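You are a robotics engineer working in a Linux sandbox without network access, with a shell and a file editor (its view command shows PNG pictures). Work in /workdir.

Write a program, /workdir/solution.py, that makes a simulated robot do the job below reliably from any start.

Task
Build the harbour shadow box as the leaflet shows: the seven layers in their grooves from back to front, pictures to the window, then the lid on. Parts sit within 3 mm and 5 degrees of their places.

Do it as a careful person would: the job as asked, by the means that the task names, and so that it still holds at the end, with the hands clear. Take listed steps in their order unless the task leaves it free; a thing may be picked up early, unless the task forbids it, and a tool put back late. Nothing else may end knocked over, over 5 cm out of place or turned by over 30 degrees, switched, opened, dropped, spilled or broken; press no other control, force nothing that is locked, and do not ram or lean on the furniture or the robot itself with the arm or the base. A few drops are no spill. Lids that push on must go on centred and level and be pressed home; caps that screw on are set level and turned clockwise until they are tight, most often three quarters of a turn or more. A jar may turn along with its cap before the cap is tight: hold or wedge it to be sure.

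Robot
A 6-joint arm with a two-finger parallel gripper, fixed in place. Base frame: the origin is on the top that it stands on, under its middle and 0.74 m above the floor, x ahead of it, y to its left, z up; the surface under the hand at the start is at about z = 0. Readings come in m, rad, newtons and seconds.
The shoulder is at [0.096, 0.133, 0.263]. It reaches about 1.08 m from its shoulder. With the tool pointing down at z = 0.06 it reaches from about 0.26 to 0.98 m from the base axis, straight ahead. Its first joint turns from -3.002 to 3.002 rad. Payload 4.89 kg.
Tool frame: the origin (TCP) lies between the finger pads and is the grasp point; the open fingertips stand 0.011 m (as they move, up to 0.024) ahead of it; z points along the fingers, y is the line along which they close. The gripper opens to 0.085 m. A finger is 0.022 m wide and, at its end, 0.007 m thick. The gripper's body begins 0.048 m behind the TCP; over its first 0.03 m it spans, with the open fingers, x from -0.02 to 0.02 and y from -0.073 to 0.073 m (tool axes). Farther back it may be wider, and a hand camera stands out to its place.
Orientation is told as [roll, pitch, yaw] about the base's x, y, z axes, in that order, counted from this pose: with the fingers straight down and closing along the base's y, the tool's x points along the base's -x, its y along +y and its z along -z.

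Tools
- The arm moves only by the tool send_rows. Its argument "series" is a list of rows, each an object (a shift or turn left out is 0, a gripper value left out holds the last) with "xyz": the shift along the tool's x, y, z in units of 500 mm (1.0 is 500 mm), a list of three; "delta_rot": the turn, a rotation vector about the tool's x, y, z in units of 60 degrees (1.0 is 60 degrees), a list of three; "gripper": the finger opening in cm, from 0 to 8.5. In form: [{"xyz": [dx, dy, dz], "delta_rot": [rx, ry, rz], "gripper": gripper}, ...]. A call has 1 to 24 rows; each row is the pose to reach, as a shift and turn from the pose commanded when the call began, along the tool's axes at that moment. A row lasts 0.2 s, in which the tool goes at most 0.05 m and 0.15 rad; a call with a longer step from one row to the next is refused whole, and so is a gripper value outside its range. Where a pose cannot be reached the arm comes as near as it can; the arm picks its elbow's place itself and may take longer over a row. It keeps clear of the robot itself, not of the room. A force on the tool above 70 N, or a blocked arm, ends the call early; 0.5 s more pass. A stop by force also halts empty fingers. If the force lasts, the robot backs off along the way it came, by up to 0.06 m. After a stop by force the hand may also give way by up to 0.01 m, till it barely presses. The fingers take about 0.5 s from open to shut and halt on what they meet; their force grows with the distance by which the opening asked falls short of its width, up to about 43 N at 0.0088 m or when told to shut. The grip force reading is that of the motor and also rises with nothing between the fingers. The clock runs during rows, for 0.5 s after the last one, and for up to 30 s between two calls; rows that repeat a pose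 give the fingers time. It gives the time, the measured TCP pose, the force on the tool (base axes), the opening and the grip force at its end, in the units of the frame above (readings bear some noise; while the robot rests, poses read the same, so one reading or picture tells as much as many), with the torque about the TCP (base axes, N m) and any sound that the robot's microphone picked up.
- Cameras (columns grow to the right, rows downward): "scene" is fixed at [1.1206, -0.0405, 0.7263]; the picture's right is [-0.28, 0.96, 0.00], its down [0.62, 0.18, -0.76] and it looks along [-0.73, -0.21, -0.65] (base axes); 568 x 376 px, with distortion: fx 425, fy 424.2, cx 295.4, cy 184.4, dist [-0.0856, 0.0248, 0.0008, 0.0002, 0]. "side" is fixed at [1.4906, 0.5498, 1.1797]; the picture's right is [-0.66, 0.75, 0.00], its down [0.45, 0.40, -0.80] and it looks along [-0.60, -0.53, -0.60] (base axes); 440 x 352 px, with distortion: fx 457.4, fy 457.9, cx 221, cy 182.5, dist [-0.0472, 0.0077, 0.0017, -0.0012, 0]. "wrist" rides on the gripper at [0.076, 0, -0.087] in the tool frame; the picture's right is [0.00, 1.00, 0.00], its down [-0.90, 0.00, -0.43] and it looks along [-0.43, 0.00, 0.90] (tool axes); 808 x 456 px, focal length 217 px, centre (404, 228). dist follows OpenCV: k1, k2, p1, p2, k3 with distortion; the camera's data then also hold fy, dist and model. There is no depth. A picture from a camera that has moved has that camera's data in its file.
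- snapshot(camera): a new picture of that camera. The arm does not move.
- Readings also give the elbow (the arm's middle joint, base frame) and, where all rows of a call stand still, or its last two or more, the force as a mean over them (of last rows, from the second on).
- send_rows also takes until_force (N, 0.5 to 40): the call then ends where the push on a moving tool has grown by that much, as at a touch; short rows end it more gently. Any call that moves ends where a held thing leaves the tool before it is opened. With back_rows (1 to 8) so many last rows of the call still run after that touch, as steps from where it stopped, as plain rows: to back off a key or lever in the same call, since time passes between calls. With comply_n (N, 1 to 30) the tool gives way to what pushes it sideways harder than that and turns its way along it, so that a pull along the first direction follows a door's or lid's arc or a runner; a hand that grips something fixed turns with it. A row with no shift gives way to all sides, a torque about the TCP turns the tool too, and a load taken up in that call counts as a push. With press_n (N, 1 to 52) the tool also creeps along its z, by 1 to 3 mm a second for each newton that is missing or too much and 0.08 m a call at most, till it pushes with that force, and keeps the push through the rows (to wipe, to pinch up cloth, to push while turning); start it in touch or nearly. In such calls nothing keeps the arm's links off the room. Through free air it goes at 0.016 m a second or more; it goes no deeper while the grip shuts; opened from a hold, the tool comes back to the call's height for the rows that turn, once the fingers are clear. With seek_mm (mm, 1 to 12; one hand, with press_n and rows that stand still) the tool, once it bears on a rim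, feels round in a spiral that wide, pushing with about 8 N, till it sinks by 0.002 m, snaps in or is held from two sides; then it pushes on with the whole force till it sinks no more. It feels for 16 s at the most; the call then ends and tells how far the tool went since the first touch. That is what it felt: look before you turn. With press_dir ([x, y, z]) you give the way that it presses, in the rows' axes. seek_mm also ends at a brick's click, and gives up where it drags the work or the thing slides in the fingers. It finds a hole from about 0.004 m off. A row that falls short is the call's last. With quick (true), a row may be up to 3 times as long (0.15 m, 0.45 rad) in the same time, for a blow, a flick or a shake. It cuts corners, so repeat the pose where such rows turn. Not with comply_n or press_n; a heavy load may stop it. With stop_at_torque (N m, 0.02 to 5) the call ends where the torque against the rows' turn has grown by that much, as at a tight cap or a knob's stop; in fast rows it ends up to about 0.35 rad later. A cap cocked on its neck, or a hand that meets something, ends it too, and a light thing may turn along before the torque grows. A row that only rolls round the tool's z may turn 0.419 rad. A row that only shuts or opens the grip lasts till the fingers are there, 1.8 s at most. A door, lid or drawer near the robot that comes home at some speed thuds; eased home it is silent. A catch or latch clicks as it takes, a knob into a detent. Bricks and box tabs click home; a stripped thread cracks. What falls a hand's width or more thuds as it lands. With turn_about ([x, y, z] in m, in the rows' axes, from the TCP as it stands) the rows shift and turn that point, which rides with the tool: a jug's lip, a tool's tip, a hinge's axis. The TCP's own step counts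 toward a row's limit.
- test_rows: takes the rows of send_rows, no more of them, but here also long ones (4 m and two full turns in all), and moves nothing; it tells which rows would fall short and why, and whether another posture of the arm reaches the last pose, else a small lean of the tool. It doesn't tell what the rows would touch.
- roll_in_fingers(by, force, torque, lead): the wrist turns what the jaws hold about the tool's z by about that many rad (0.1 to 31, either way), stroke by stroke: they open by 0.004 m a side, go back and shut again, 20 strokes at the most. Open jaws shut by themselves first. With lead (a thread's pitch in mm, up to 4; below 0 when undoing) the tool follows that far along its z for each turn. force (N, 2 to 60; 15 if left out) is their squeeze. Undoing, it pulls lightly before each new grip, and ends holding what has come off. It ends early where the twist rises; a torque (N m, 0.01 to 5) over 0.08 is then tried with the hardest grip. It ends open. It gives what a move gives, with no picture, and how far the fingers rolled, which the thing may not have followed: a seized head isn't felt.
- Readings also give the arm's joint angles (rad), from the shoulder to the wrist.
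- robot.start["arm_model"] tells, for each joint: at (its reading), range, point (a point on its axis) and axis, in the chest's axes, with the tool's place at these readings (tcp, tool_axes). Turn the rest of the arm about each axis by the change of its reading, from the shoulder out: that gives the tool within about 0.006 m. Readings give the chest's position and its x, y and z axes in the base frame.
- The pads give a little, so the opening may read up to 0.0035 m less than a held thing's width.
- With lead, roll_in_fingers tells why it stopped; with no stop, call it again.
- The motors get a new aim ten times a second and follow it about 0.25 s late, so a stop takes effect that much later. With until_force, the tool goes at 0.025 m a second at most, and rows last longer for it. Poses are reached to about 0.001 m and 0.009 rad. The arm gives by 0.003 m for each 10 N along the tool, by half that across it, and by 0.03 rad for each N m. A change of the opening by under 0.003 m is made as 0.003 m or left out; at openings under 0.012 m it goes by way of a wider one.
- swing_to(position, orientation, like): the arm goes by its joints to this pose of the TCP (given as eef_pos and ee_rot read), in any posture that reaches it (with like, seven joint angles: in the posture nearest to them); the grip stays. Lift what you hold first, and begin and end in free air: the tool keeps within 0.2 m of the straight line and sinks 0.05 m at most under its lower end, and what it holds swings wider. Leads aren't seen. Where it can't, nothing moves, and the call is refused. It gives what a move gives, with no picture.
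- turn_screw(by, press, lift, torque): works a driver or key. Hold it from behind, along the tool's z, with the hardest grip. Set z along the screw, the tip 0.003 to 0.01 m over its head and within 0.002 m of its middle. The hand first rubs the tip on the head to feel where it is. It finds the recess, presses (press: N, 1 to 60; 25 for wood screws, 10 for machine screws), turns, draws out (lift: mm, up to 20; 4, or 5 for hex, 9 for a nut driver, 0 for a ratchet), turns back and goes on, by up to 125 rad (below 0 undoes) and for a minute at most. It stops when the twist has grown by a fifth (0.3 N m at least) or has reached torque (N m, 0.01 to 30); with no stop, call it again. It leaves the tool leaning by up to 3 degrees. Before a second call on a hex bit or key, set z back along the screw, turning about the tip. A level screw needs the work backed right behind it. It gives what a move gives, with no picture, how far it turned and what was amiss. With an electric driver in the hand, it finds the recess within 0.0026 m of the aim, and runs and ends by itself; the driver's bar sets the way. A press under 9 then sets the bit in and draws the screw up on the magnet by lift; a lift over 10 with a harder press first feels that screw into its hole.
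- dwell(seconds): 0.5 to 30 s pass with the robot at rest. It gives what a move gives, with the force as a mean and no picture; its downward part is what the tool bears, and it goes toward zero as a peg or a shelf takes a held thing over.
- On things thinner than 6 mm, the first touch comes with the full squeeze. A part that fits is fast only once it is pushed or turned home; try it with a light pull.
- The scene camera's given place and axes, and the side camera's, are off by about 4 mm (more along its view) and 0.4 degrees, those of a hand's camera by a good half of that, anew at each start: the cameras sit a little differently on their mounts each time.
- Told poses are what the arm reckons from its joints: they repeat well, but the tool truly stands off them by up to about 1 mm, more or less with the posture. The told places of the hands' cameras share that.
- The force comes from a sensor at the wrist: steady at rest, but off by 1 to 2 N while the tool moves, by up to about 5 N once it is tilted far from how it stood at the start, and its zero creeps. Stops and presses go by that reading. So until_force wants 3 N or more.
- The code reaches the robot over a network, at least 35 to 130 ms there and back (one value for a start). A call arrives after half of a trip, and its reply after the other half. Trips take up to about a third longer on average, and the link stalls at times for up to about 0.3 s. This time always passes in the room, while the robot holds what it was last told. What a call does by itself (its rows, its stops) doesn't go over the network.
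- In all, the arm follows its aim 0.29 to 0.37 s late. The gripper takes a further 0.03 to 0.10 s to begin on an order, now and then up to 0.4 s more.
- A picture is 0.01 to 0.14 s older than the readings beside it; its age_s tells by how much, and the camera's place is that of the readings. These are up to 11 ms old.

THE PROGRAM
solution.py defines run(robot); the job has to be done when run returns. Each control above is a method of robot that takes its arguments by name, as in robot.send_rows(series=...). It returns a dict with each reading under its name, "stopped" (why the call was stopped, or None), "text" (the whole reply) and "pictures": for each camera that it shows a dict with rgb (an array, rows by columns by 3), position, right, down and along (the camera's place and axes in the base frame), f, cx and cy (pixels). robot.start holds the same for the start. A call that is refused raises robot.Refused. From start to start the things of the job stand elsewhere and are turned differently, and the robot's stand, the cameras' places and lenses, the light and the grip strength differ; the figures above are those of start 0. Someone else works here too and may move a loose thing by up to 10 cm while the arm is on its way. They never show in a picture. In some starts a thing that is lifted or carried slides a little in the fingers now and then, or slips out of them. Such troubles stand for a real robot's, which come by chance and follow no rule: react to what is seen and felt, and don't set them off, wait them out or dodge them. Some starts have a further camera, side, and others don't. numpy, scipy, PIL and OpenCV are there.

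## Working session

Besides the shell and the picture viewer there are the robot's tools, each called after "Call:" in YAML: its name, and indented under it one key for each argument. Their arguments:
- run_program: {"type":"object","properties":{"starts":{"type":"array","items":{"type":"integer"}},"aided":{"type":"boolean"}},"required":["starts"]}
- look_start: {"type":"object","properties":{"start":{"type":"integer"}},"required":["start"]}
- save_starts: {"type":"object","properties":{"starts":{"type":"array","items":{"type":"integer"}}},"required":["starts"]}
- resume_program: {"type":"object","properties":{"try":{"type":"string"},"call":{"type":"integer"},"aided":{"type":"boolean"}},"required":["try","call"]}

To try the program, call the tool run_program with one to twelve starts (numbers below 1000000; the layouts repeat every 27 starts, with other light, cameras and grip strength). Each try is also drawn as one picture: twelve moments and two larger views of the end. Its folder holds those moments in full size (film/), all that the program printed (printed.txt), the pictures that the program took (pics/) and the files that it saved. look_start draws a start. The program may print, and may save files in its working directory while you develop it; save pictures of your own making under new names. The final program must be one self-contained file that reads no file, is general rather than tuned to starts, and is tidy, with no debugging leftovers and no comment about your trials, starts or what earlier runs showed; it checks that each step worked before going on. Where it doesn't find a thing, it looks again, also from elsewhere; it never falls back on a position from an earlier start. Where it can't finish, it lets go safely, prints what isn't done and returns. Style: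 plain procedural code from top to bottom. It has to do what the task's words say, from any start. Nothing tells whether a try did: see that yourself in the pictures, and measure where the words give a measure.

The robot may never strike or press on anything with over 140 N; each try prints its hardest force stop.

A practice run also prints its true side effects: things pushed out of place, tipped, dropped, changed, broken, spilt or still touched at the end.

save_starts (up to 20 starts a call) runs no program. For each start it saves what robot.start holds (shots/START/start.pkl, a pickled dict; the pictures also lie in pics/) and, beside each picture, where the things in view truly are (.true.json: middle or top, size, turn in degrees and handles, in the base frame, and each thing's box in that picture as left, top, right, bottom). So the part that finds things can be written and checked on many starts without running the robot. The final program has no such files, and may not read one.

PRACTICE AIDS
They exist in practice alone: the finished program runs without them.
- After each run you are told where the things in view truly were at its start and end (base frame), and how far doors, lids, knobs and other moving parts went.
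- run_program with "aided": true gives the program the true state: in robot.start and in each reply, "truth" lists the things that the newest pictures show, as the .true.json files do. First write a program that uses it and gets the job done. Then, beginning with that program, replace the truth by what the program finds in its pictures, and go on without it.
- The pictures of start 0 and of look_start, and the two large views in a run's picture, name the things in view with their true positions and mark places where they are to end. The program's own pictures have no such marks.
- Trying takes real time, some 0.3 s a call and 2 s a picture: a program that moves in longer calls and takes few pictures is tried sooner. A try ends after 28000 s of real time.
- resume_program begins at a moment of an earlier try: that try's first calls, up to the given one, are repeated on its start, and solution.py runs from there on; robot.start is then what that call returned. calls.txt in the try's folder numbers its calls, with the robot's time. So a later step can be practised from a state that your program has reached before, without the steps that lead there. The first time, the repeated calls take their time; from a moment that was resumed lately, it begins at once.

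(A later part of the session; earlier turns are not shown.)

View /workdir/v/a.png

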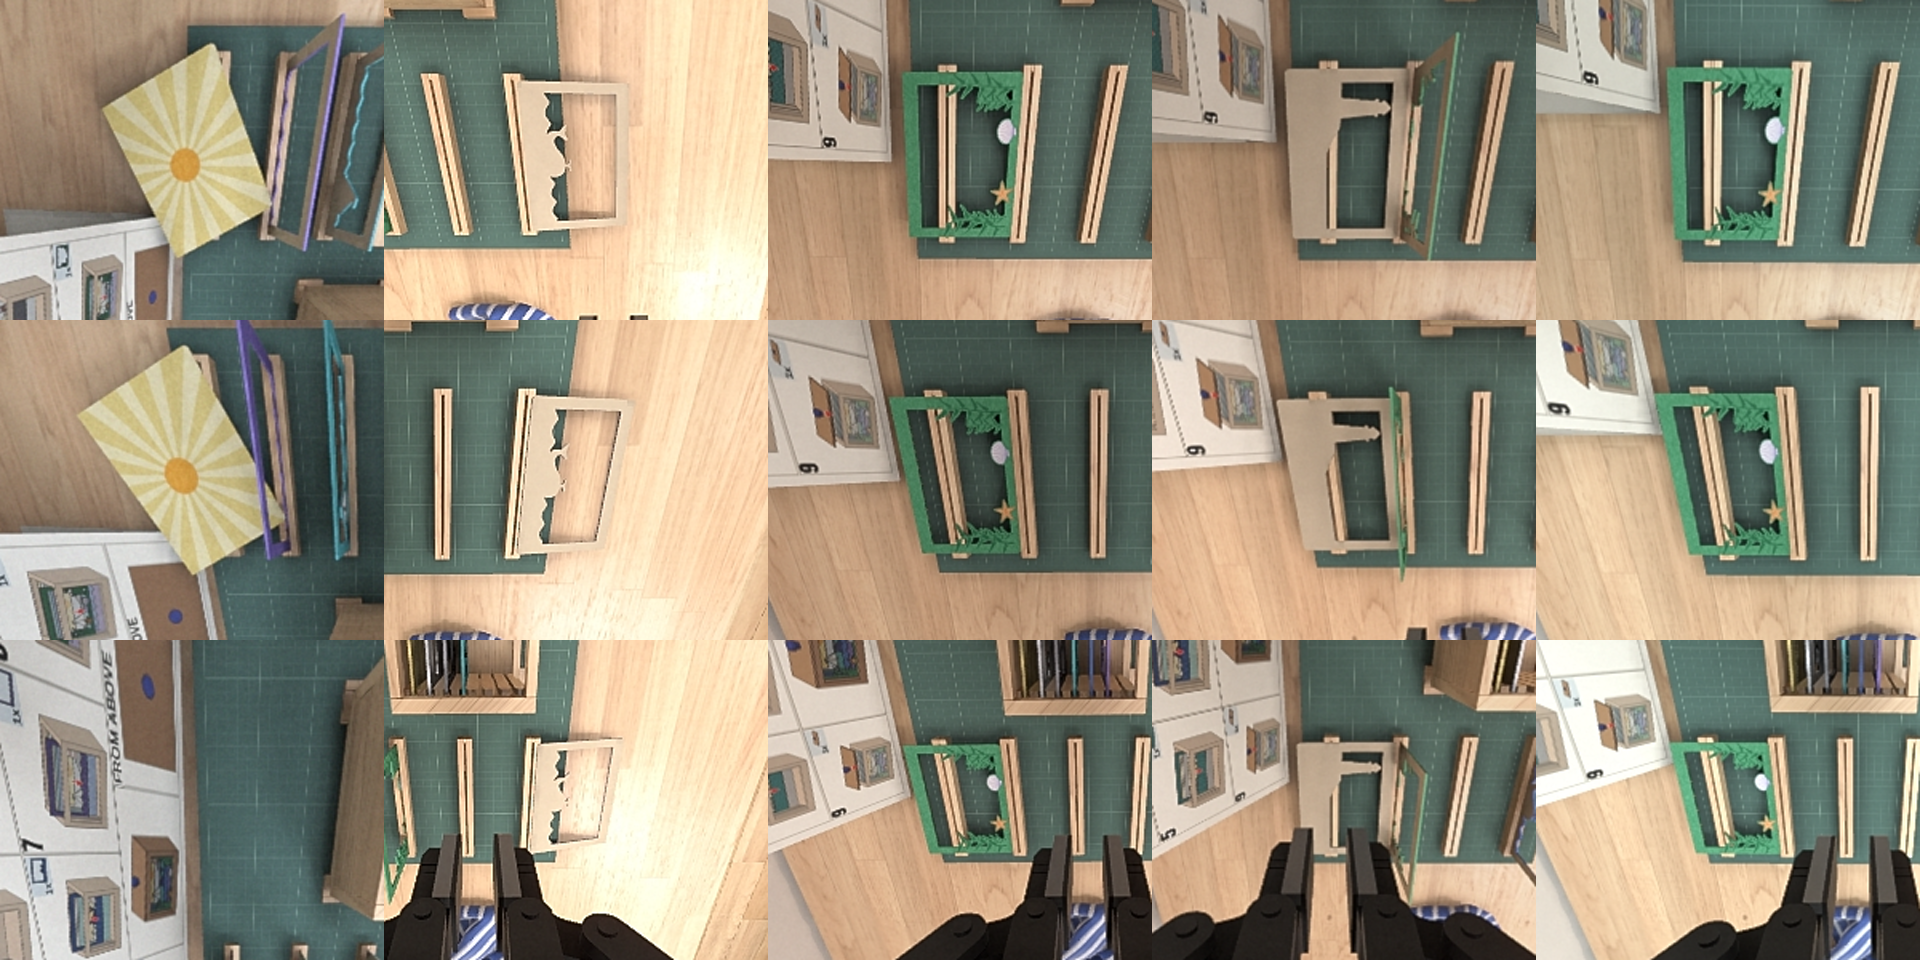

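```bash
cd /workdir; wc -l src/*.py dev/*.py; cat src/10_head.py src/20_pictures.py
```

```text
  141 src/10_head.py
  279 src/20_pictures.py
   93 src/30_arm.py
  205 src/40_finding.py
  148 src/50_layers.py
  108 src/60_lid.py
   28 src/90_run.py
   39 dev/devnote.py
   22 dev/e1.py
   25 dev/e2.py
   67 dev/e3.py
   14 dev/e4.py
   70 dev/e5.py
    4 dev/ed.py
   48 dev/lib.py
   58 dev/m1.py
   13 dev/odd.py
   33 dev/off.py
    3 dev/quiet.py
   14 dev/rep.py
   14 dev/t1.py
   12 dev/t10.py
   11 dev/t11.py
   13 dev/t12.py
   25 dev/t2.py
   13 dev/t3.py
   16 dev/t4.py
    4 dev/t5.py
   21 dev/t6.py
   14 dev/t7.py
   13 dev/t8.py
   14 dev/t9.py
   30 dev/vis.py
   28 dev/x1.py
   12 dev/x2.py
 1652 total
"""Builds the harbour shadow box: seven layers into their grooves, back to front, then the lid.

Lengths are in metres, angles in radians. A pose is a pair (position, axes as columns).
A layer's axes are: along its width, out of its picture, up. The case's are: along its
length, out of its window, up, from the middle of its rim. The lid's start at its top face.
"""
from math import cos, sin
from types import SimpleNamespace

import cv2
import numpy as np
from scipy.optimize import least_squares, linear_sum_assignment
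from scipy.spatial.transform import Rotation

# The layers in the leaflet's order, each with its paint as a share of the case's wood (R, G, B).
PAINTS = {
    "sun": (0.74, 0.73, 0.57),
    "cloud": (0.90, 0.99, 1.18),
    "cliff": (0.51, 0.55, 0.70),
    "boat": (0.28, 0.61, 0.74),
    "whale": (0.28, 0.46, 0.86),
    "surf": (0.41, 0.38, 0.76),
    "kelp": (0.33, 0.63, 0.54),
}
BARE_BACK = (0.51, 0.50, 0.50)

LAYER_WIDTH, LAYER_HEIGHT, LAYER_THICKNESS = 0.152, 0.114, 0.002
CASE_LENGTH, CASE_DEPTH, CASE_HEIGHT = 0.1772, 0.1110, 0.138
OPENING_LENGTH, OPENING_DEPTH = 0.1532, 0.0952
GROOVE_PITCH = 0.013
SEATED_TOP = -0.008              # a seated layer's top edge, from the rim
LID_TOP, LID_PLUG = 0.012, 0.006  # from the lid's underside
KNOB_HEIGHT = 0.024
MAT_THICKNESS = 0.009

FINGERTIPS = 0.024               # ahead of the TCP with the fingers nearly shut
GRIP_DEPTH = 0.019               # of the fingertips below a layer's top edge
CAMERA_IN_TOOL = np.array([0.076, 0.0, -0.087])
HAND_IN_PICTURE = np.array([(340, 240), (315, 290), (260, 298), (85, 456),
                            (723, 456), (548, 298), (493, 290), (468, 240)])
BASE_PLATE = (np.array([0.0, 0.0, 0.086]), np.eye(3), np.array([0.152, 0.217, 0.018]))   # the robot's own

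CLEAR_HEIGHT = 0.21              # of the TCP, with empty fingers above everything on the mat
LOOK_HEIGHT = 0.33
ELBOW_LIMIT = -0.06              # its least x
ENTRY_SWING = 0.26               # a layer's yaw as it dips into the opening
LID_LEANS = (0.44, 0.55, 0.65)   # of the tool, so that the wrist keeps off the robot's own base

UP = np.array([0.0, 0.0, 1.0])
FINGERS_DOWN = np.diag([-1.0, 1.0, -1.0])


class GiveUp(Exception):
    """The job cannot be taken any further."""


# ---------------------------------------------------------------- geometry

def turn(vector):
    return Rotation.from_rotvec(vector).as_matrix()


def turn_between(start, end):
    return Rotation.from_matrix(end @ start.T).as_rotvec()


def unit(vector):
    return vector / np.maximum(np.linalg.norm(vector, axis=-1, keepdims=True), 1e-12)


def yaw_of(axes):
    return np.arctan2(axes[1, 0], axes[0, 0])


def placed(pose, points):
    return pose[0] + np.asarray(points, float) @ pose[1].T


def chained(first, second):
    """A pose that is given in the axes of the first, in the axes that the first is given in."""
    return placed(first, second[0]), first[1] @ second[1]


def inverse(pose):
    return -pose[0] @ pose[1], pose[1].T


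def raised(pose, height):
    return pose[0] + UP * height, pose[1]


def at_height(pose, height):
    return raised(pose, height - pose[0][2])


def tool_axes(yaw, lean=0.0):
    return turn(UP * yaw) @ turn([0, lean, 0]) @ FINGERS_DOWN


def nudged(pose, change):
    """The pose shifted along and turned about its own axes."""
    return pose[0] + pose[1] @ change[:3], pose[1] @ turn(change[3:6])


def rectangle(length, depth):
    """The four sides of a level rectangle, as pairs of ends."""
    corners = np.array([[-1, -1, 0], [1, -1, 0], [1, 1, 0], [-1, 1, 0]]) * [length / 2, depth / 2, 0]
    return np.stack([corners, np.roll(corners, -1, axis=0)], axis=1)


def spread(lines, count, margin=0.04):
    """Evenly spaced points on each line."""
    share = np.linspace(margin, 1 - margin, count)[:, None]
    return lines[..., :1, :] * (1 - share) + lines[..., 1:, :] * share


def case_box(case):
    return case[0] - UP * CASE_HEIGHT / 2, case[1], np.array([CASE_LENGTH, CASE_DEPTH, CASE_HEIGHT]) / 2


def gap_to(points, box):
    """How far each point lies outside the box (middle, axes, half sizes); negative inside."""
    return (np.abs((points - box[0]) @ box[1]) - box[2]).max(axis=-1)


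def hidden(eye, points, box):
    """Whether the box (middle, axes, half sizes) lies between the eye and each point."""
    middle, axes, half = box
    start = (eye - middle) @ axes
    step = (points - eye) @ axes + 1e-9
    low, high = (-half - start) / step, (half - start) / step
    enter, leave = np.minimum(low, high).max(-1), np.maximum(low, high).min(-1)
    return (enter < leave) & (enter < 0.98) & (leave > 0)


RIM_LINES = np.concatenate([rectangle(CASE_LENGTH, CASE_DEPTH), rectangle(OPENING_LENGTH, OPENING_DEPTH)])
LID_LINES = rectangle(CASE_LENGTH, CASE_DEPTH)
LAYER_LINES = rectangle(LAYER_WIDTH, LAYER_HEIGHT)[:, :, [0, 2, 1]]      # bottom, side, top, side
LAYER_OUTWARD = unit(LAYER_LINES.mean(axis=1))


# ---------------------------------------------------------------- pictures

def make_view(picture, on_hand, mount):
    """A picture with its camera's pose, the part that the hand leaves free, and its slopes (xx, xy, yy)."""
    rgb = np.ascontiguousarray(picture["rgb"], np.uint8)
    free = np.ones(rgb.shape[:2], np.uint8)
    if on_hand:
        cv2.fillPoly(free, [HAND_IN_PICTURE.astype(np.int32)], 0)
    free[:2] = free[-2:] = free[:, :2] = free[:, -2:] = 0
    told = np.array(picture["position"], float), np.stack([picture[k] for k in ("right", "down", "along")], axis=1)
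    soft = cv2.GaussianBlur(rgb.astype(np.float32), (0, 0), 0.7)
    across = cv2.Sobel(soft, cv2.CV_32F, 1, 0, scale=1 / 8)
    down = cv2.Sobel(soft, cv2.CV_32F, 0, 1, scale=1 / 8)
    slopes = np.dstack([(across * across).sum(2), (across * down).sum(2), (down * down).sum(2)])
    return SimpleNamespace(rgb=rgb, slopes=slopes, free=free, told=told, pose=nudged(told, mount) if on_hand else told,
                           focal=np.array([picture["f"], picture.get("fy", picture["f"])]),
                           centre=np.array([picture["cx"], picture["cy"]]) - 0.5, dist=picture.get("dist"))


def project(view, points, pose=None):
    eye, axes = pose or view.pose
    local = (points - eye) @ axes
    flat = local[..., :2] / np.maximum(local[..., 2:], 1e-4)
    if view.dist is not None:
        k1, k2, p1, p2, k3 = view.dist
        x, y = np.moveaxis(np.clip(flat, -1.2, 1.2), -1, 0)
        r2 = x * x + y * y
        gain = 1 + r2 * (k1 + r2 * (k2 + r2 * k3))
        flat = np.stack([x * gain + 2 * p1 * x * y + p2 * (r2 + 2 * x * x),
                         y * gain + 2 * p2 * x * y + p1 * (r2 + 2 * y * y)], axis=-1)
    return view.centre + view.focal * flat


def read(image, pixels):
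    """The image's values at any array of pixel places; zero outside it."""
    flat = np.clip(pixels.reshape(-1, 2), -9, 9999).astype(np.float32)
    padded = np.pad(flat, ((0, -len(flat) % 512), (0, 0))).reshape(-1, 512, 2)
    values = cv2.remap(image, padded, None, cv2.INTER_LINEAR).astype(np.float32)
    return values.reshape((-1,) + image.shape[2:])[:len(flat)].reshape(pixels.shape[:-1] + image.shape[2:])


def in_sight(view, points, boxes=()):
    seen = read(view.free, project(view, points)) > 0
    for box in boxes:
        seen &= ~hidden(view.pose[0], points, box)
    return seen


def slope_along(slopes, x, y):
    return np.sqrt(np.maximum(slopes[..., 0] * x * x + 2 * slopes[..., 1] * x * y + slopes[..., 2] * y * y, 0))


def edge_strength(slopes, along):
    """From 0 to 1: how clearly an edge runs in this direction of the picture."""
    x, y = along[..., 0], along[..., 1]
    contrast = slope_along(slopes, y, -x) - 1.5 * slope_along(slopes, x, y)
    contrast = np.maximum(contrast - 1, 0)
    return contrast / (contrast + 8)


def plane_grid(middle, half_size, height, cell):
    steps = np.arange(-half_size, half_size, cell)
    x, y = np.meshgrid(middle[0] + steps, middle[1] + steps)
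    return np.stack([x, y, np.full_like(x, height)], axis=-1)


def is_green(colours):
    red, green, blue = np.moveaxis(colours, -1, 0)
    return (green > 1.1 * red + 4) & (blue > red) & (green > 0.93 * blue) & (green < 1.35 * blue)


def is_blue(colours):
    red, green, blue = np.moveaxis(colours, -1, 0)
    return (blue > 1.3 * red + 5) & (blue > 1.3 * green + 5)


def sweep_plane(views, middle, half_size, height, lines, count, boxes=()):
    """Level poses at this height at which the views agree best on edges along the given lines."""
    cell = 0.002
    grid = plane_grid(middle, half_size, height, cell).astype(np.float32)
    maps = []
    for view in views:
        pixels = project(view, grid).astype(np.float32)
        seen = in_sight(view, grid, boxes) & (unit(view.pose[0] - grid)[..., 2] > 0.5)
        slopes = read(cv2.GaussianBlur(view.slopes, (0, 0), 0.8), pixels[seen])
        maps.append((seen, slopes, np.gradient(pixels, axis=1)[seen], np.gradient(pixels, axis=0)[seen]))
    votes = sum(seen.astype(np.float32) for seen, *_ in maps)
    crosswise = (np.abs(lines[:, 0, 1] - lines[:, 1, 1]) > 1e-6).astype(int)
    reach = int(np.linalg.norm(lines, axis=-1).max() / cell) + 2
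    best, best_angle = np.zeros_like(votes), np.zeros_like(votes)
    for first in np.radians(np.arange(0, 90, 1.5)):
        angles = float(first), float(first) + np.pi / 2
        strengths = np.zeros((2,) + votes.shape, np.float32)
        for strength, angle in zip(strengths, angles):
            for seen, slopes, per_x, per_y in maps:
                strength[seen] += np.sqrt(edge_strength(slopes, unit(per_x * cos(angle) + per_y * sin(angle))))
        strengths = (strengths / (votes + 0.3)) ** 2 * (votes > 1)
        for k, angle in enumerate(angles):
            score = 0
            for across in set(crosswise):
                spots = spread(lines[crosswise == across], 120, 0).reshape(-1, 3) @ turn(UP * angle).T
                kernel = np.zeros((2 * reach + 1, 2 * reach + 1), np.float32)
                np.add.at(kernel, tuple(np.rint(spots[:, 1::-1].T / cell).astype(int) + reach), 1 / (120 * len(lines)))
                score = score + cv2.filter2D(strengths[k ^ across], -1, kernel, borderType=cv2.BORDER_CONSTANT)
            best_angle[score > best] = angle
            best = np.maximum(best, score)
    found = []
    for _ in range(count):
        at = np.unravel_index(best.argmax(), best.shape)
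        pose = grid[at].astype(float), turn(UP * best_angle[at])
        found.append(pose)
        near = np.abs(placed(inverse(pose), grid))
        best[(near[..., 0] < 0.04) & (near[..., 1] < 0.008)] = 0
    return found


def outline_score(views, lines, boxes=()):
    """From 0 to 1, for each set of lines: how well the views show edges along them."""
    points = spread(lines, 12)
    total = count = 0
    for view in views:
        pixels, seen = project(view, points), in_sight(view, points, boxes)
        slopes = read(cv2.GaussianBlur(view.slopes, (0, 0), 1.5), pixels)
        total = total + (edge_strength(slopes, unit(pixels[..., -1:, :] - pixels[..., :1, :])) * seen).sum(axis=(-1, -2))
        count = count + seen.sum(axis=(-1, -2))
    return total / np.maximum(count, 40)


def find_edge_points(view, lines, twins, reach, boxes):
    """For points along each line, the pixel nearby at which the picture has that edge.

    A twin is a second edge that runs beside its line, like the two borders of a layer's cut face.
    """
    points = spread(lines, 24)
    pixels, beside = project(view, points), project(view, spread(twins, 24))
    along = np.broadcast_to(unit(pixels[:, -1:] - pixels[:, :1]), pixels.shape)
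    normal = along[..., ::-1] * [1, -1]
    offsets = np.arange(-reach, reach + 0.01, 0.25)
    probes = offsets[:, None] * normal[:, :, None]
    seen = in_sight(view, points, boxes)
    strength = sum(weight * edge_strength(read(view.slopes, at[:, :, None] + probes), along[:, :, None])
                   for weight, at in ((0.6, pixels), (0.4, beside))) * seen[..., None]
    shared = cv2.blur(strength.transpose(1, 0, 2).reshape(24, -1), (1, 7)).reshape(24, len(lines), -1)
    strength = np.sqrt(strength * shared.transpose(1, 0, 2)) * (1 - 0.25 * (offsets / reach) ** 2)
    peak = np.clip(strength.argmax(-1), 1, len(offsets) - 2)
    before, top, after = (np.take_along_axis(strength, peak[..., None] + k, -1)[..., 0] for k in (-1, 0, 1))
    good = (top > 0.12) & (top >= before) & (top >= after)
    shift = offsets[peak] + 0.125 * (after - before) / np.maximum(2 * top - before - after, 1e-6)
    return np.nonzero(good)[0], (pixels + shift[..., None] * normal)[good], seen.sum()


def line_misses(view, lines, index, pixels, pose=None):
    ends = project(view, lines, pose)[index]
    return ((pixels - ends[:, 0]) * unit(ends[:, 1] - ends[:, 0])[:, ::-1] * [1, -1]).sum(-1)


def fit_pose(views, pose, model, slack, reaches, boxes=()):
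    """Fits a thing's edges to the views. Gives its pose and the share of its edges that was seen there.

    model(pose, eye) gives the lines and their twins in the thing's own axes; slack is how far
    each of the six coordinates is expected to be off.
    """
    slack = np.asarray(slack, float)
    change = np.zeros(6)
    for reach in reaches:
        now = nudged(pose, change * slack)
        shapes = [model(now, view.pose[0]) for view in views]
        found = [find_edge_points(view, placed(now, lines), placed(now, twins), reach, boxes)
                 for view, (lines, twins) in zip(views, shapes)]

        def misses(change):
            trial = nudged(pose, change * slack)
            return np.concatenate([line_misses(view, placed(trial, lines), index, pixels)
                                   for view, (lines, _), (index, pixels, _) in zip(views, shapes, found)] + [change])

        fit = least_squares(misses, change, loss="cauchy", f_scale=max(0.4, reach / 5), max_nfev=15)
        change = fit.x
    return nudged(pose, change * slack), (np.abs(fit.fun[:-6]) < 0.8).sum() / max(sum(f[2] for f in found), 30)


def rim_model(pose, eye):
    return RIM_LINES, RIM_LINES


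def lid_model(pose, eye):
    """The lid's outline as seen from the eye, and the border of its top face."""
    shows = ((placed(inverse(pose), eye) - LID_LINES[:, 0]) * LID_LINES.mean(axis=1)).sum(-1) > 0
    return LID_LINES - shows[:, None, None] * UP * (LID_TOP - LID_PLUG), LID_LINES


def layer_model(pose, eye):
    """A layer's outline as seen from the eye, and the inner border of those cut faces that show."""
    local = (eye - pose[0]) @ pose[1]
    near = np.array([0, np.copysign(LAYER_THICKNESS / 2, local[1]), 0])
    shows = ((local - LAYER_LINES[:, 0]) * LAYER_OUTWARD).sum(-1) > 0
    return LAYER_LINES + np.where(shows, -1, 1)[:, None, None] * near, LAYER_LINES + near


def standing_model(pose, eye):
    """As layer_model, without the foot that a stand hides."""
    foot = [-1, -1, 0.025 - LAYER_HEIGHT / 2]
    return tuple(np.maximum(lines[1:], foot) for lines in layer_model(pose, eye))


def best_shift(view, lines, axes):
    """The small shift within a plane that lays the lines best over the view's edges."""
    shifts = plane_grid((0, 0), 0.012, 0.0, 0.0007).reshape(-1, 3) @ axes.T
    pixels = project(view, spread(lines, 16) + shifts[:, None, None])
    along = unit(pixels[:, :, -1:] - pixels[:, :, :1])
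    strength = edge_strength(read(view.slopes, pixels), along) * read(view.free, pixels)
    return shifts[strength.sum(axis=(1, 2)).argmax()]


def calibrate(views, case):
    """Fits the hand camera's error on its mount together with the case's pose."""
    slack = np.array([0.003] * 3 + [0.005] * 3 + [0.01, 0.01, 0.01, 1e-6, 1e-6, 0.05])
    change = np.zeros(12)
    for reach in (3, 2.5, 1.5, 1.5):
        found = []
        for view in views:
            lines = placed(nudged(case, (change * slack)[6:]), RIM_LINES)
            if reach > 2:
                lines = lines + best_shift(view, lines, case[1])
            found.append(find_edge_points(view, lines, lines, reach, ()))

        def misses(change):
            mount, shift = np.split(change * slack, 2)
            lines = placed(nudged(case, shift), RIM_LINES)
            return np.concatenate([line_misses(view, lines, index, pixels, nudged(view.told, mount))
                                   for view, (index, pixels, _) in zip(views, found)] + [change])

        fit = least_squares(misses, change, loss="soft_l1", f_scale=reach / 4, max_nfev=40)
        change = fit.x
        for view in views:
            view.pose = nudged(view.told, (change * slack)[:6])
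    share = (np.abs(fit.fun[:-12]) < 0.8).sum() / max(sum(f[2] for f in found), 30)
    return (change * slack)[:6], nudged(case, (change * slack)[6:]), share


def colours_at(views, points, boxes=()):
    return np.concatenate([read(view.rgb, project(view, points))[in_sight(view, points, boxes)] for view in views])


def stripe_end(view, inner, outer, normal):
    """Where a layer's top edge, seen edge on, ends on the way from inner to outer."""
    points = spread(np.array([inner, outer]), 200, 0)
    pixels = project(view, points)
    width = project(view, points + normal * LAYER_THICKNESS) - pixels
    aside = width / 2 + 1.8 * unit(width)
    tries = [[read(view.rgb, pixels + slip * unit(width) + k * aside) for k in (0, -1, 1)]
             for slip in np.arange(-2, 2.1, 0.5)]
    contrasts = [np.minimum(*np.linalg.norm(own - np.array(sides), axis=2))[:110].mean() for own, *sides in tries]
    if max(contrasts) < 8:
        return None
    own = tries[np.argmax(contrasts)][0]
    end = 40
    for _ in range(5):
        paint = np.median(own[max(end - 60, 0):end - 8], axis=0)
        gain = np.clip(own @ paint / (paint @ paint), 0.88, 1.15)
        unlike = np.linalg.norm(own - gain[:, None] * paint, axis=1) / (8 + 0.06 * np.linalg.norm(paint))
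        end = max(int(np.cumsum(np.maximum(1 - unlike, -1)).argmax()), 20)
    return points[end] if 20 < end < 195 else None


def measure_held(view, layer):
    """How far a held layer lies from this pose along its width and height; None where its ends don't show."""
    eye = placed(inverse(layer), view.pose[0])
    near = np.copysign(LAYER_WIDTH / 2, eye[0])
    corners, across = [], []
    for x, inside in ((near, 0.024), (-near, 0.032)):
        inner, outer = placed(layer, [[x - d * np.sign(x), 0, LAYER_HEIGHT / 2] for d in (inside, -0.012)])
        end = stripe_end(view, inner, outer, layer[1][:, 1])
        if end is None:
            return None
        ray = (end - view.pose[0]) @ layer[1]
        corners.append([x - eye[0], LAYER_HEIGHT / 2 - eye[2]])
        across.append([ray[2], -ray[0]])
    along, up = np.linalg.solve(across, -(np.array(across) * corners).sum(1))
    return np.array([along, 0, up])
```

```bash
cd /workdir; cat src/30_arm.py src/40_finding.py
```

```text
# ---------------------------------------------------------------- the arm

def tool_pose(job):
    return (np.array(job.reply["eef_pos"], float),
            Rotation.from_euler("xyz", job.reply["ee_rot"]).as_matrix() @ FINGERS_DOWN)


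def rows_for(job, poses, grip=None):
    position, axes = job.aim
    rows = [{"xyz": list((place - position) @ axes / 0.5),
             "delta_rot": list(turn_between(axes, turned) @ axes / (np.pi / 3))} for place, turned in poses]
    return rows if grip is None else [dict(row, gripper=100 * grip) for row in rows]


def move(job, *path, grip=None, step=0.04, turn_step=0.13, rests=0, **options):
    """Takes the tool through the poses. Gives None, or what ended it early: "touch", "slip" or "reach"."""
    poses, last = [], job.aim
    for pose in path:
        shift, rotation = pose[0] - last[0], turn_between(last[1], pose[1])
        count = int(max(np.linalg.norm(shift) / step, np.linalg.norm(rotation) / turn_step)) + 1
        poses += [(last[0] + shift * k / count, turn(rotation * k / count) @ last[1]) for k in range(1, count + 1)]
        last = pose
    poses += [last] * rests
    for first in range(0, len(poses), 24):
        part = poses[first:first + 24]
        job.reply = job.robot.send_rows(series=rows_for(job, part, grip), **options)
        position, axes = tool_pose(job)
        if job.reply["stopped"] or "out of reach" in job.reply["text"]:
            job.aim = position, axes
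            return "reach" if not job.reply["stopped"] else "slip" if "left the tool" in job.reply["stopped"] else "touch"
        job.aim = part[-1]
    if path and not options:
        job.aim = (last[0] + 0.3 * (position - last[0]), turn(0.2 * turn_between(last[1], axes)) @ last[1])
    return None


def set_grip(job, opening):
    move(job, grip=opening, rests=3)
    return job.reply["gripper_width"]


def in_reach(job, *poses):
    return "fall short" not in job.robot.test_rows(series=rows_for(job, poses))["text"]


def joint_places(job, pose):
    """Where the arm's joints would be with the tool at this pose, from the shoulder to the wrist."""
    model = {key: np.array(value) for key, value in job.robot.start["arm_model"].items()}

    def forward(angles):
        frame, places = (np.array(job.robot.start["chest position"]), np.array(job.robot.start["chest axes"]).T), []
        for point, rotation in zip(model["point"], turn(model["axis"] * (angles - model["at"])[:, None])):
            places.append(placed(frame, point))
            frame = chained(frame, (point - rotation @ point, rotation))
        return np.array(places), chained(frame, (model["tcp"], model["tool_axes"].T))

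    def misses(angles):
        position, axes = forward(angles)[1]
        return np.concatenate([position - pose[0], 0.2 * (axes - pose[1]).ravel(), 0.002 * (angles - model["at"])])

    return forward(least_squares(misses, model["at"], ftol=1e-3, xtol=1e-3).x)[0]


def elbow_is_clear(job, pose):
    """Whether the elbow stays over the robot's own base, and so off whatever stands behind it."""
    return joint_places(job, pose)[3, 0] > ELBOW_LIMIT


def wrist_yaw(axes):
    """The tool's yaw, counted within the range that the wrist can turn through."""
    return (yaw_of(axes[:, [1, 0, 2]]) - np.pi / 2 + 4.0) % (2 * np.pi) - 4.0


def way_to(job, pose, height):
    """Up to the height, across, and down to the pose."""
    start, end = (at_height(p, max(p[0][2], height)) for p in (job.aim, pose))
    path = [start, end, pose]
    swing = wrist_yaw(end[1]) - wrist_yaw(start[1])
    if abs(swing) > 2.5:
        path.insert(1, ((start[0] + end[0]) / 2, turn(UP * swing / 2) @ start[1]))
    return [p for p, before in zip(path, [job.aim] + path)
            if np.linalg.norm(p[0] - before[0]) > 1e-4 or np.linalg.norm(turn_between(before[1], p[1])) > 1e-3]


def snapshot(job, camera="wrist"):
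    return make_view(job.robot.snapshot(camera=camera)["pictures"][camera], camera == "wrist", job.mount)


def look_from(job, position, axes):
    move(job, *way_to(job, (position, axes), CLEAR_HEIGHT), rests=1)
    return snapshot(job)


# ---------------------------------------------------------------- finding the things

def find_mat(views):
    """The green mat as a pose and its half sizes, or None."""
    grid = plane_grid((0.3, 0), 0.9, MAT_THICKNESS, 0.005)
    seen = [in_sight(view, grid, [BASE_PLATE]) & (unit(view.pose[0] - grid)[..., 2] > 0.35) for view in views]
    green = sum(is_green(read(cv2.blur(view.rgb, (3, 3)), project(view, grid))) & there for view, there in zip(views, seen))
    mask = cv2.morphologyEx((green > 0.4 * sum(seen)).astype(np.uint8), cv2.MORPH_OPEN, np.ones((3, 3)))
    count, labels, sizes, _ = cv2.connectedComponentsWithStats(cv2.morphologyEx(mask, cv2.MORPH_CLOSE, np.ones((21, 21))))
    if count < 2 or sizes[1:, cv2.CC_STAT_AREA].max() < 600:
        return None
    spots = grid[(labels == 1 + sizes[1:, cv2.CC_STAT_AREA].argmax()) & (mask > 0)]
    middle, size, angle = cv2.minAreaRect(spots[:, :2].astype(np.float32))
    yaw = (np.radians(angle + 90 * (size[1] > size[0])) + np.pi / 2) % np.pi - np.pi / 2
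    return (np.array([*middle, MAT_THICKNESS]), turn(UP * yaw)), np.array([max(size), min(size)]) / 2


def look_over(job, pose, along, across, height):
    """Views from a grid of places over the pose, row by row; near the robot, from farther out and leaning in."""
    views = []
    for spot in placed(pose, [(x, y, 0) for k, x in enumerate(along) for y in across[::(-1) ** k]]):
        tool = at_height((spot, tool_axes(yaw_of(pose[1]))), height)
        for outward in np.arange(0.03, 0.3, 0.03):
            if elbow_is_clear(job, tool):
                views.append(look_from(job, *tool))
                break
            tool = at_height((spot + [outward, 0, 0], tool_axes(yaw_of(pose[1]), 0.35)), height)
    return views


def window_side(views, case):
    """Positive where the mat shows through the case's front wall, negative where through its back wall."""
    shares = []
    for side in (1, -1):
        wall = np.array([[x, side * OPENING_DEPTH / 2, -z] for x in np.linspace(-0.05, 0.05, 11)
                         for z in np.linspace(0.035, 0.095, 11)])
        green = []
        for view in views:
            eye = placed(inverse(case), view.pose[0])
            at_rim = wall + (eye - wall) * wall[:, 2:] / (wall[:, 2:] - eye[2])
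            inside = (np.abs(at_rim[:, :2]) < [OPENING_LENGTH / 2 - 0.008, OPENING_DEPTH / 2 - 0.006]).all(axis=1)
            if inside.any():
                green += list(is_green(colours_at([view], placed(case, wall[inside]))))
        shares.append(np.mean(green) if green else 0.0)
    return shares[0] - shares[1]


def find_case(job):
    """Finds the mat and the case on it, and uses the case's rim to calibrate the hand camera."""
    fixed = [camera for camera in ("scene", "side") if camera in job.robot.start["pictures"]]
    views = []
    for attempt in range(3):
        mat = find_mat([snapshot(job, camera) for camera in fixed[attempt:attempt + 1]] or views or [snapshot(job)])
        if mat is None:
            views += look_over(job, (np.zeros(3), np.eye(3)), (0.45, 0.7), (-0.35, 0, 0.35), 0.42)
            mat = find_mat(views)
        if mat is None:
            continue
        fresh = look_over(job, mat[0], (-0.08, 0.14 + 0.05 * attempt), (-0.08, 0.1), LOOK_HEIGHT + 0.02 * attempt)
        views += fresh
        guesses = sweep_plane(fresh, mat[0][0], 0.36, MAT_THICKNESS + CASE_HEIGHT, RIM_LINES, 3, [BASE_PLATE])
        case, share = max((fit_pose(fresh, guess, rim_model, [0.01, 0.01, 0.01, 1e-5, 1e-5, 0.05], (4, 2.5, 1.5))
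                           for guess in guesses), key=lambda fit: fit[1])
        note("case first", case[0], yaw_of(case[1]), share)
        if share < 0.6:
            continue
        yaw = (yaw_of(case[1]) + np.pi / 2) % np.pi - np.pi / 2
        for swing, lean, back, height in ((-np.pi / 2, 0, 0.06, 0.24), (0, 0, 0.04, 0.26),
                                          (np.pi / 2, 0, 0.06, 0.24), (0, 0.45, 0.06, 0.23)):
            spot = case[0] + turn(UP * (yaw + swing)) @ [back, 0, 0]
            fresh.append(look_from(job, *at_height((spot, tool_axes(yaw + swing, lean)), height)))
        mount, case, share = calibrate(fresh, case)
        note("calibrated", mount * 1000, case[0], yaw_of(case[1]), share)
        if share < 0.8:
            continue
        job.mount, job.mat = mount, find_mat(fresh) or mat
        views = survey(job)
        job.mat = find_mat(views) or job.mat
        side = window_side(fresh + views, case)
        note("window", side, "mat", job.mat[0][0], job.mat[1])
        if abs(side) > 0.15:
            job.case = case if side > 0 else (case[0], case[1] @ turn(UP * np.pi))
            job.wood = np.median(colours_at(fresh, placed(case, spread(RIM_LINES[:4] + RIM_LINES[4:], 20) / 2)), axis=0)
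            return views
    raise GiveUp("the case was not found")


def case_has_shifted(job, view):
    """Checks the case's place in the view, and finds it anew if it isn't there."""
    case, share = fit_pose([view], job.case, rim_model, [0.002, 0.002, 1e-5, 1e-5, 1e-5, 0.01], (4, 2, 1.5))
    note("case check", (case[0] - job.case[0]) * 1000, share)
    if share > 0.7 and np.linalg.norm(case[0] - job.case[0]) < 0.002:
        return False
    job.searches += 1
    if job.searches > 6:
        raise GiveUp("the case does not stay in its place")
    axes = job.case[1] @ turn(UP * np.pi * (job.case[1][0, 0] < 0))
    views = look_over(job, (job.case[0], axes), (0.03, 0.1), (-0.06, 0.06), 0.31)
    guesses = [guess for lift in (0, 0.008) for guess in sweep_plane(views, job.case[0], 0.22, job.case[0][2] + lift, RIM_LINES, 2)]
    case, share = max((fit_pose(views, guess, rim_model, [0.005, 0.005, 0.005, 0.03, 0.03, 0.03], (4, 2.5, 1.5))
                       for guess in guesses), key=lambda fit: fit[1])
    note("case anew", case[0], turn_between(job.case[1], case[1]), share)
    if share < 0.7:
        raise GiveUp("the case was lost from sight")
    job.case = case[0], case[1] @ turn(UP * np.pi * (case[1][:, 0] @ job.case[1][:, 0] < 0))
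    return True


def survey(job, shift=0.0):
    """Views of the whole mat from above."""
    pose, half = job.mat
    along = np.array([0.2 - half[0], 0.06, half[0] - 0.07]) + shift
    return look_over(job, pose, along, np.array([-half[1] - 0.02, 0, half[1] + 0.06]) + shift, LOOK_HEIGHT)


def obstacles(job):
    return [BASE_PLATE, case_box(job.case)]


def colour_gap(colour, paint, by_brightness=0.45):
    """How unlike two colours are, going mostly by their hue."""
    ratio = np.log(np.maximum(colour, 0.02) / paint)
    return np.hypot(np.linalg.norm(ratio - ratio.mean()), by_brightness * ratio.mean())


def face_colours(job, views, layer):
    """The colours of the top bar's front and back, as a share of the case's wood; None for an unseen side."""
    colours = []
    for side in (1, -1):
        points = placed(layer, [[x, side * LAYER_THICKNESS / 2, LAYER_HEIGHT / 2 - z]
                                for x in np.linspace(-0.06, 0.06, 25) for z in (0.005, 0.007)])
        facing = [view for view in views if side * unit(view.pose[0] - points[25]) @ layer[1][:, 1] > 0.22]
        samples = colours_at(facing, points, obstacles(job)) if facing else []
        colours.append(np.median(samples, axis=0) / job.wood if len(samples) > 15 else None)
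    return colours


def paint_gap(front, back, name):
    return (0.5 if front is None else colour_gap(front, PAINTS[name])) + \
           (0.15 if back is None else 0.5 * colour_gap(back, BARE_BACK))


def find_standing_layers(job, views, names):
    """Poses of those of the named layers that the views show upright on the mat."""
    mat, half = job.mat
    top = job.case[0][2] - CASE_HEIGHT + LAYER_HEIGHT
    fits = []
    for guess in sweep_plane(views, mat[0], half[0] + 0.08, top, rectangle(LAYER_WIDTH, 0)[:1], 28, obstacles(job)):
        if (np.abs(placed(inverse(mat), guess[0])[:2]) < half).all():
            fits.append(fit_pose(views, raised(guess, -LAYER_HEIGHT / 2), standing_model,
                                 [0.01, 0.004, 0.0005, 0.03, 0.002, 0.03], (6, 3, 1.5), obstacles(job)))
    layers, costs = [], []
    for pose, share in sorted(fits, key=lambda fit: -fit[1]):
        if share > 0.55 and all(np.linalg.norm(pose[0] - other[0][0]) > 0.025 for other in layers):
            front, back = face_colours(job, views, pose)
            note("standing", pose[0], yaw_of(pose[1]), share, front, back)
            layers.append((pose, (pose[0], pose[1] @ turn(UP * np.pi))))
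            costs.append([[paint_gap(*sides, name) + 0.5 * (1 - share) for sides in ((front, back), (back, front))]
                          for name in names])
    if not layers:
        return {}
    costs = np.array(costs)
    pairs = zip(*linear_sum_assignment(np.minimum(costs.min(axis=2), 0.6)))
    note(np.round(costs.min(axis=2), 2))
    return {names[n]: layers[k][costs[k, n].argmin()] for k, n in pairs if costs[k, n].min() < 0.6}


def knob_shows(views, lid, boxes):
    points = placed(lid, [[x, y, KNOB_HEIGHT] for x in (-0.006, 0, 0.006) for y in (-0.006, 0, 0.006)])
    colours = colours_at(views, points, boxes)
    return len(colours) > 0 and is_blue(colours).mean() > 0.7


def find_lid(job, views):
    """The lid's pose, found by its blue knob and its outline, or None."""
    boxes = obstacles(job)
    knobs = []
    for height in np.arange(0.03, 0.19, 0.01):
        grid = plane_grid(job.mat[0][0], job.mat[1][0] + 0.14, height, 0.005)
        seen = [in_sight(view, grid, boxes) for view in views]
        blue = sum(is_blue(read(view.rgb, project(view, grid))) & there for view, there in zip(views, seen))
        share = (blue / (sum(seen) + 0.7)) ** 2
        score = cv2.blur(share, (4, 4)) - 2 * cv2.blur(share, (15, 15))
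        peaks = (score > 0.15) & (score == cv2.dilate(score, np.ones((9, 9))))
        knobs += zip(score[peaks], grid[peaks])
    tried, fits = [], []
    for _, knob in sorted(knobs, key=lambda knob: -knob[0]):
        if len(tried) == 5 or any(np.linalg.norm(knob - other) < 0.025 for other in tried):
            continue
        tried.append(knob)
        for drop in (0.01, 0.017, 0.024):
            poses = [(knob - UP * drop, turn(UP * yaw)) for yaw in np.arange(0, np.pi, 0.04)]
            guess = poses[outline_score(views, np.array([placed(pose, LID_LINES) for pose in poses]), boxes).argmax()]
            lid, share = fit_pose(views, guess, lid_model, [0.005, 0.005, 0.006, 0.1, 0.1, 0.05], (7, 4, 2.5, 1.5), boxes)
            note("lid", knob, lid[0], yaw_of(lid[1]), share)
            if share > 0.5 and knob_shows(views, lid, boxes):
                fits.append((lid, share))
    return max(fits, key=lambda fit: fit[1])[0] if fits else None


def find_parts(job, views):
    job.layers = find_standing_layers(job, views, job.todo[:-1])
    job.lid = find_lid(job, views)
```

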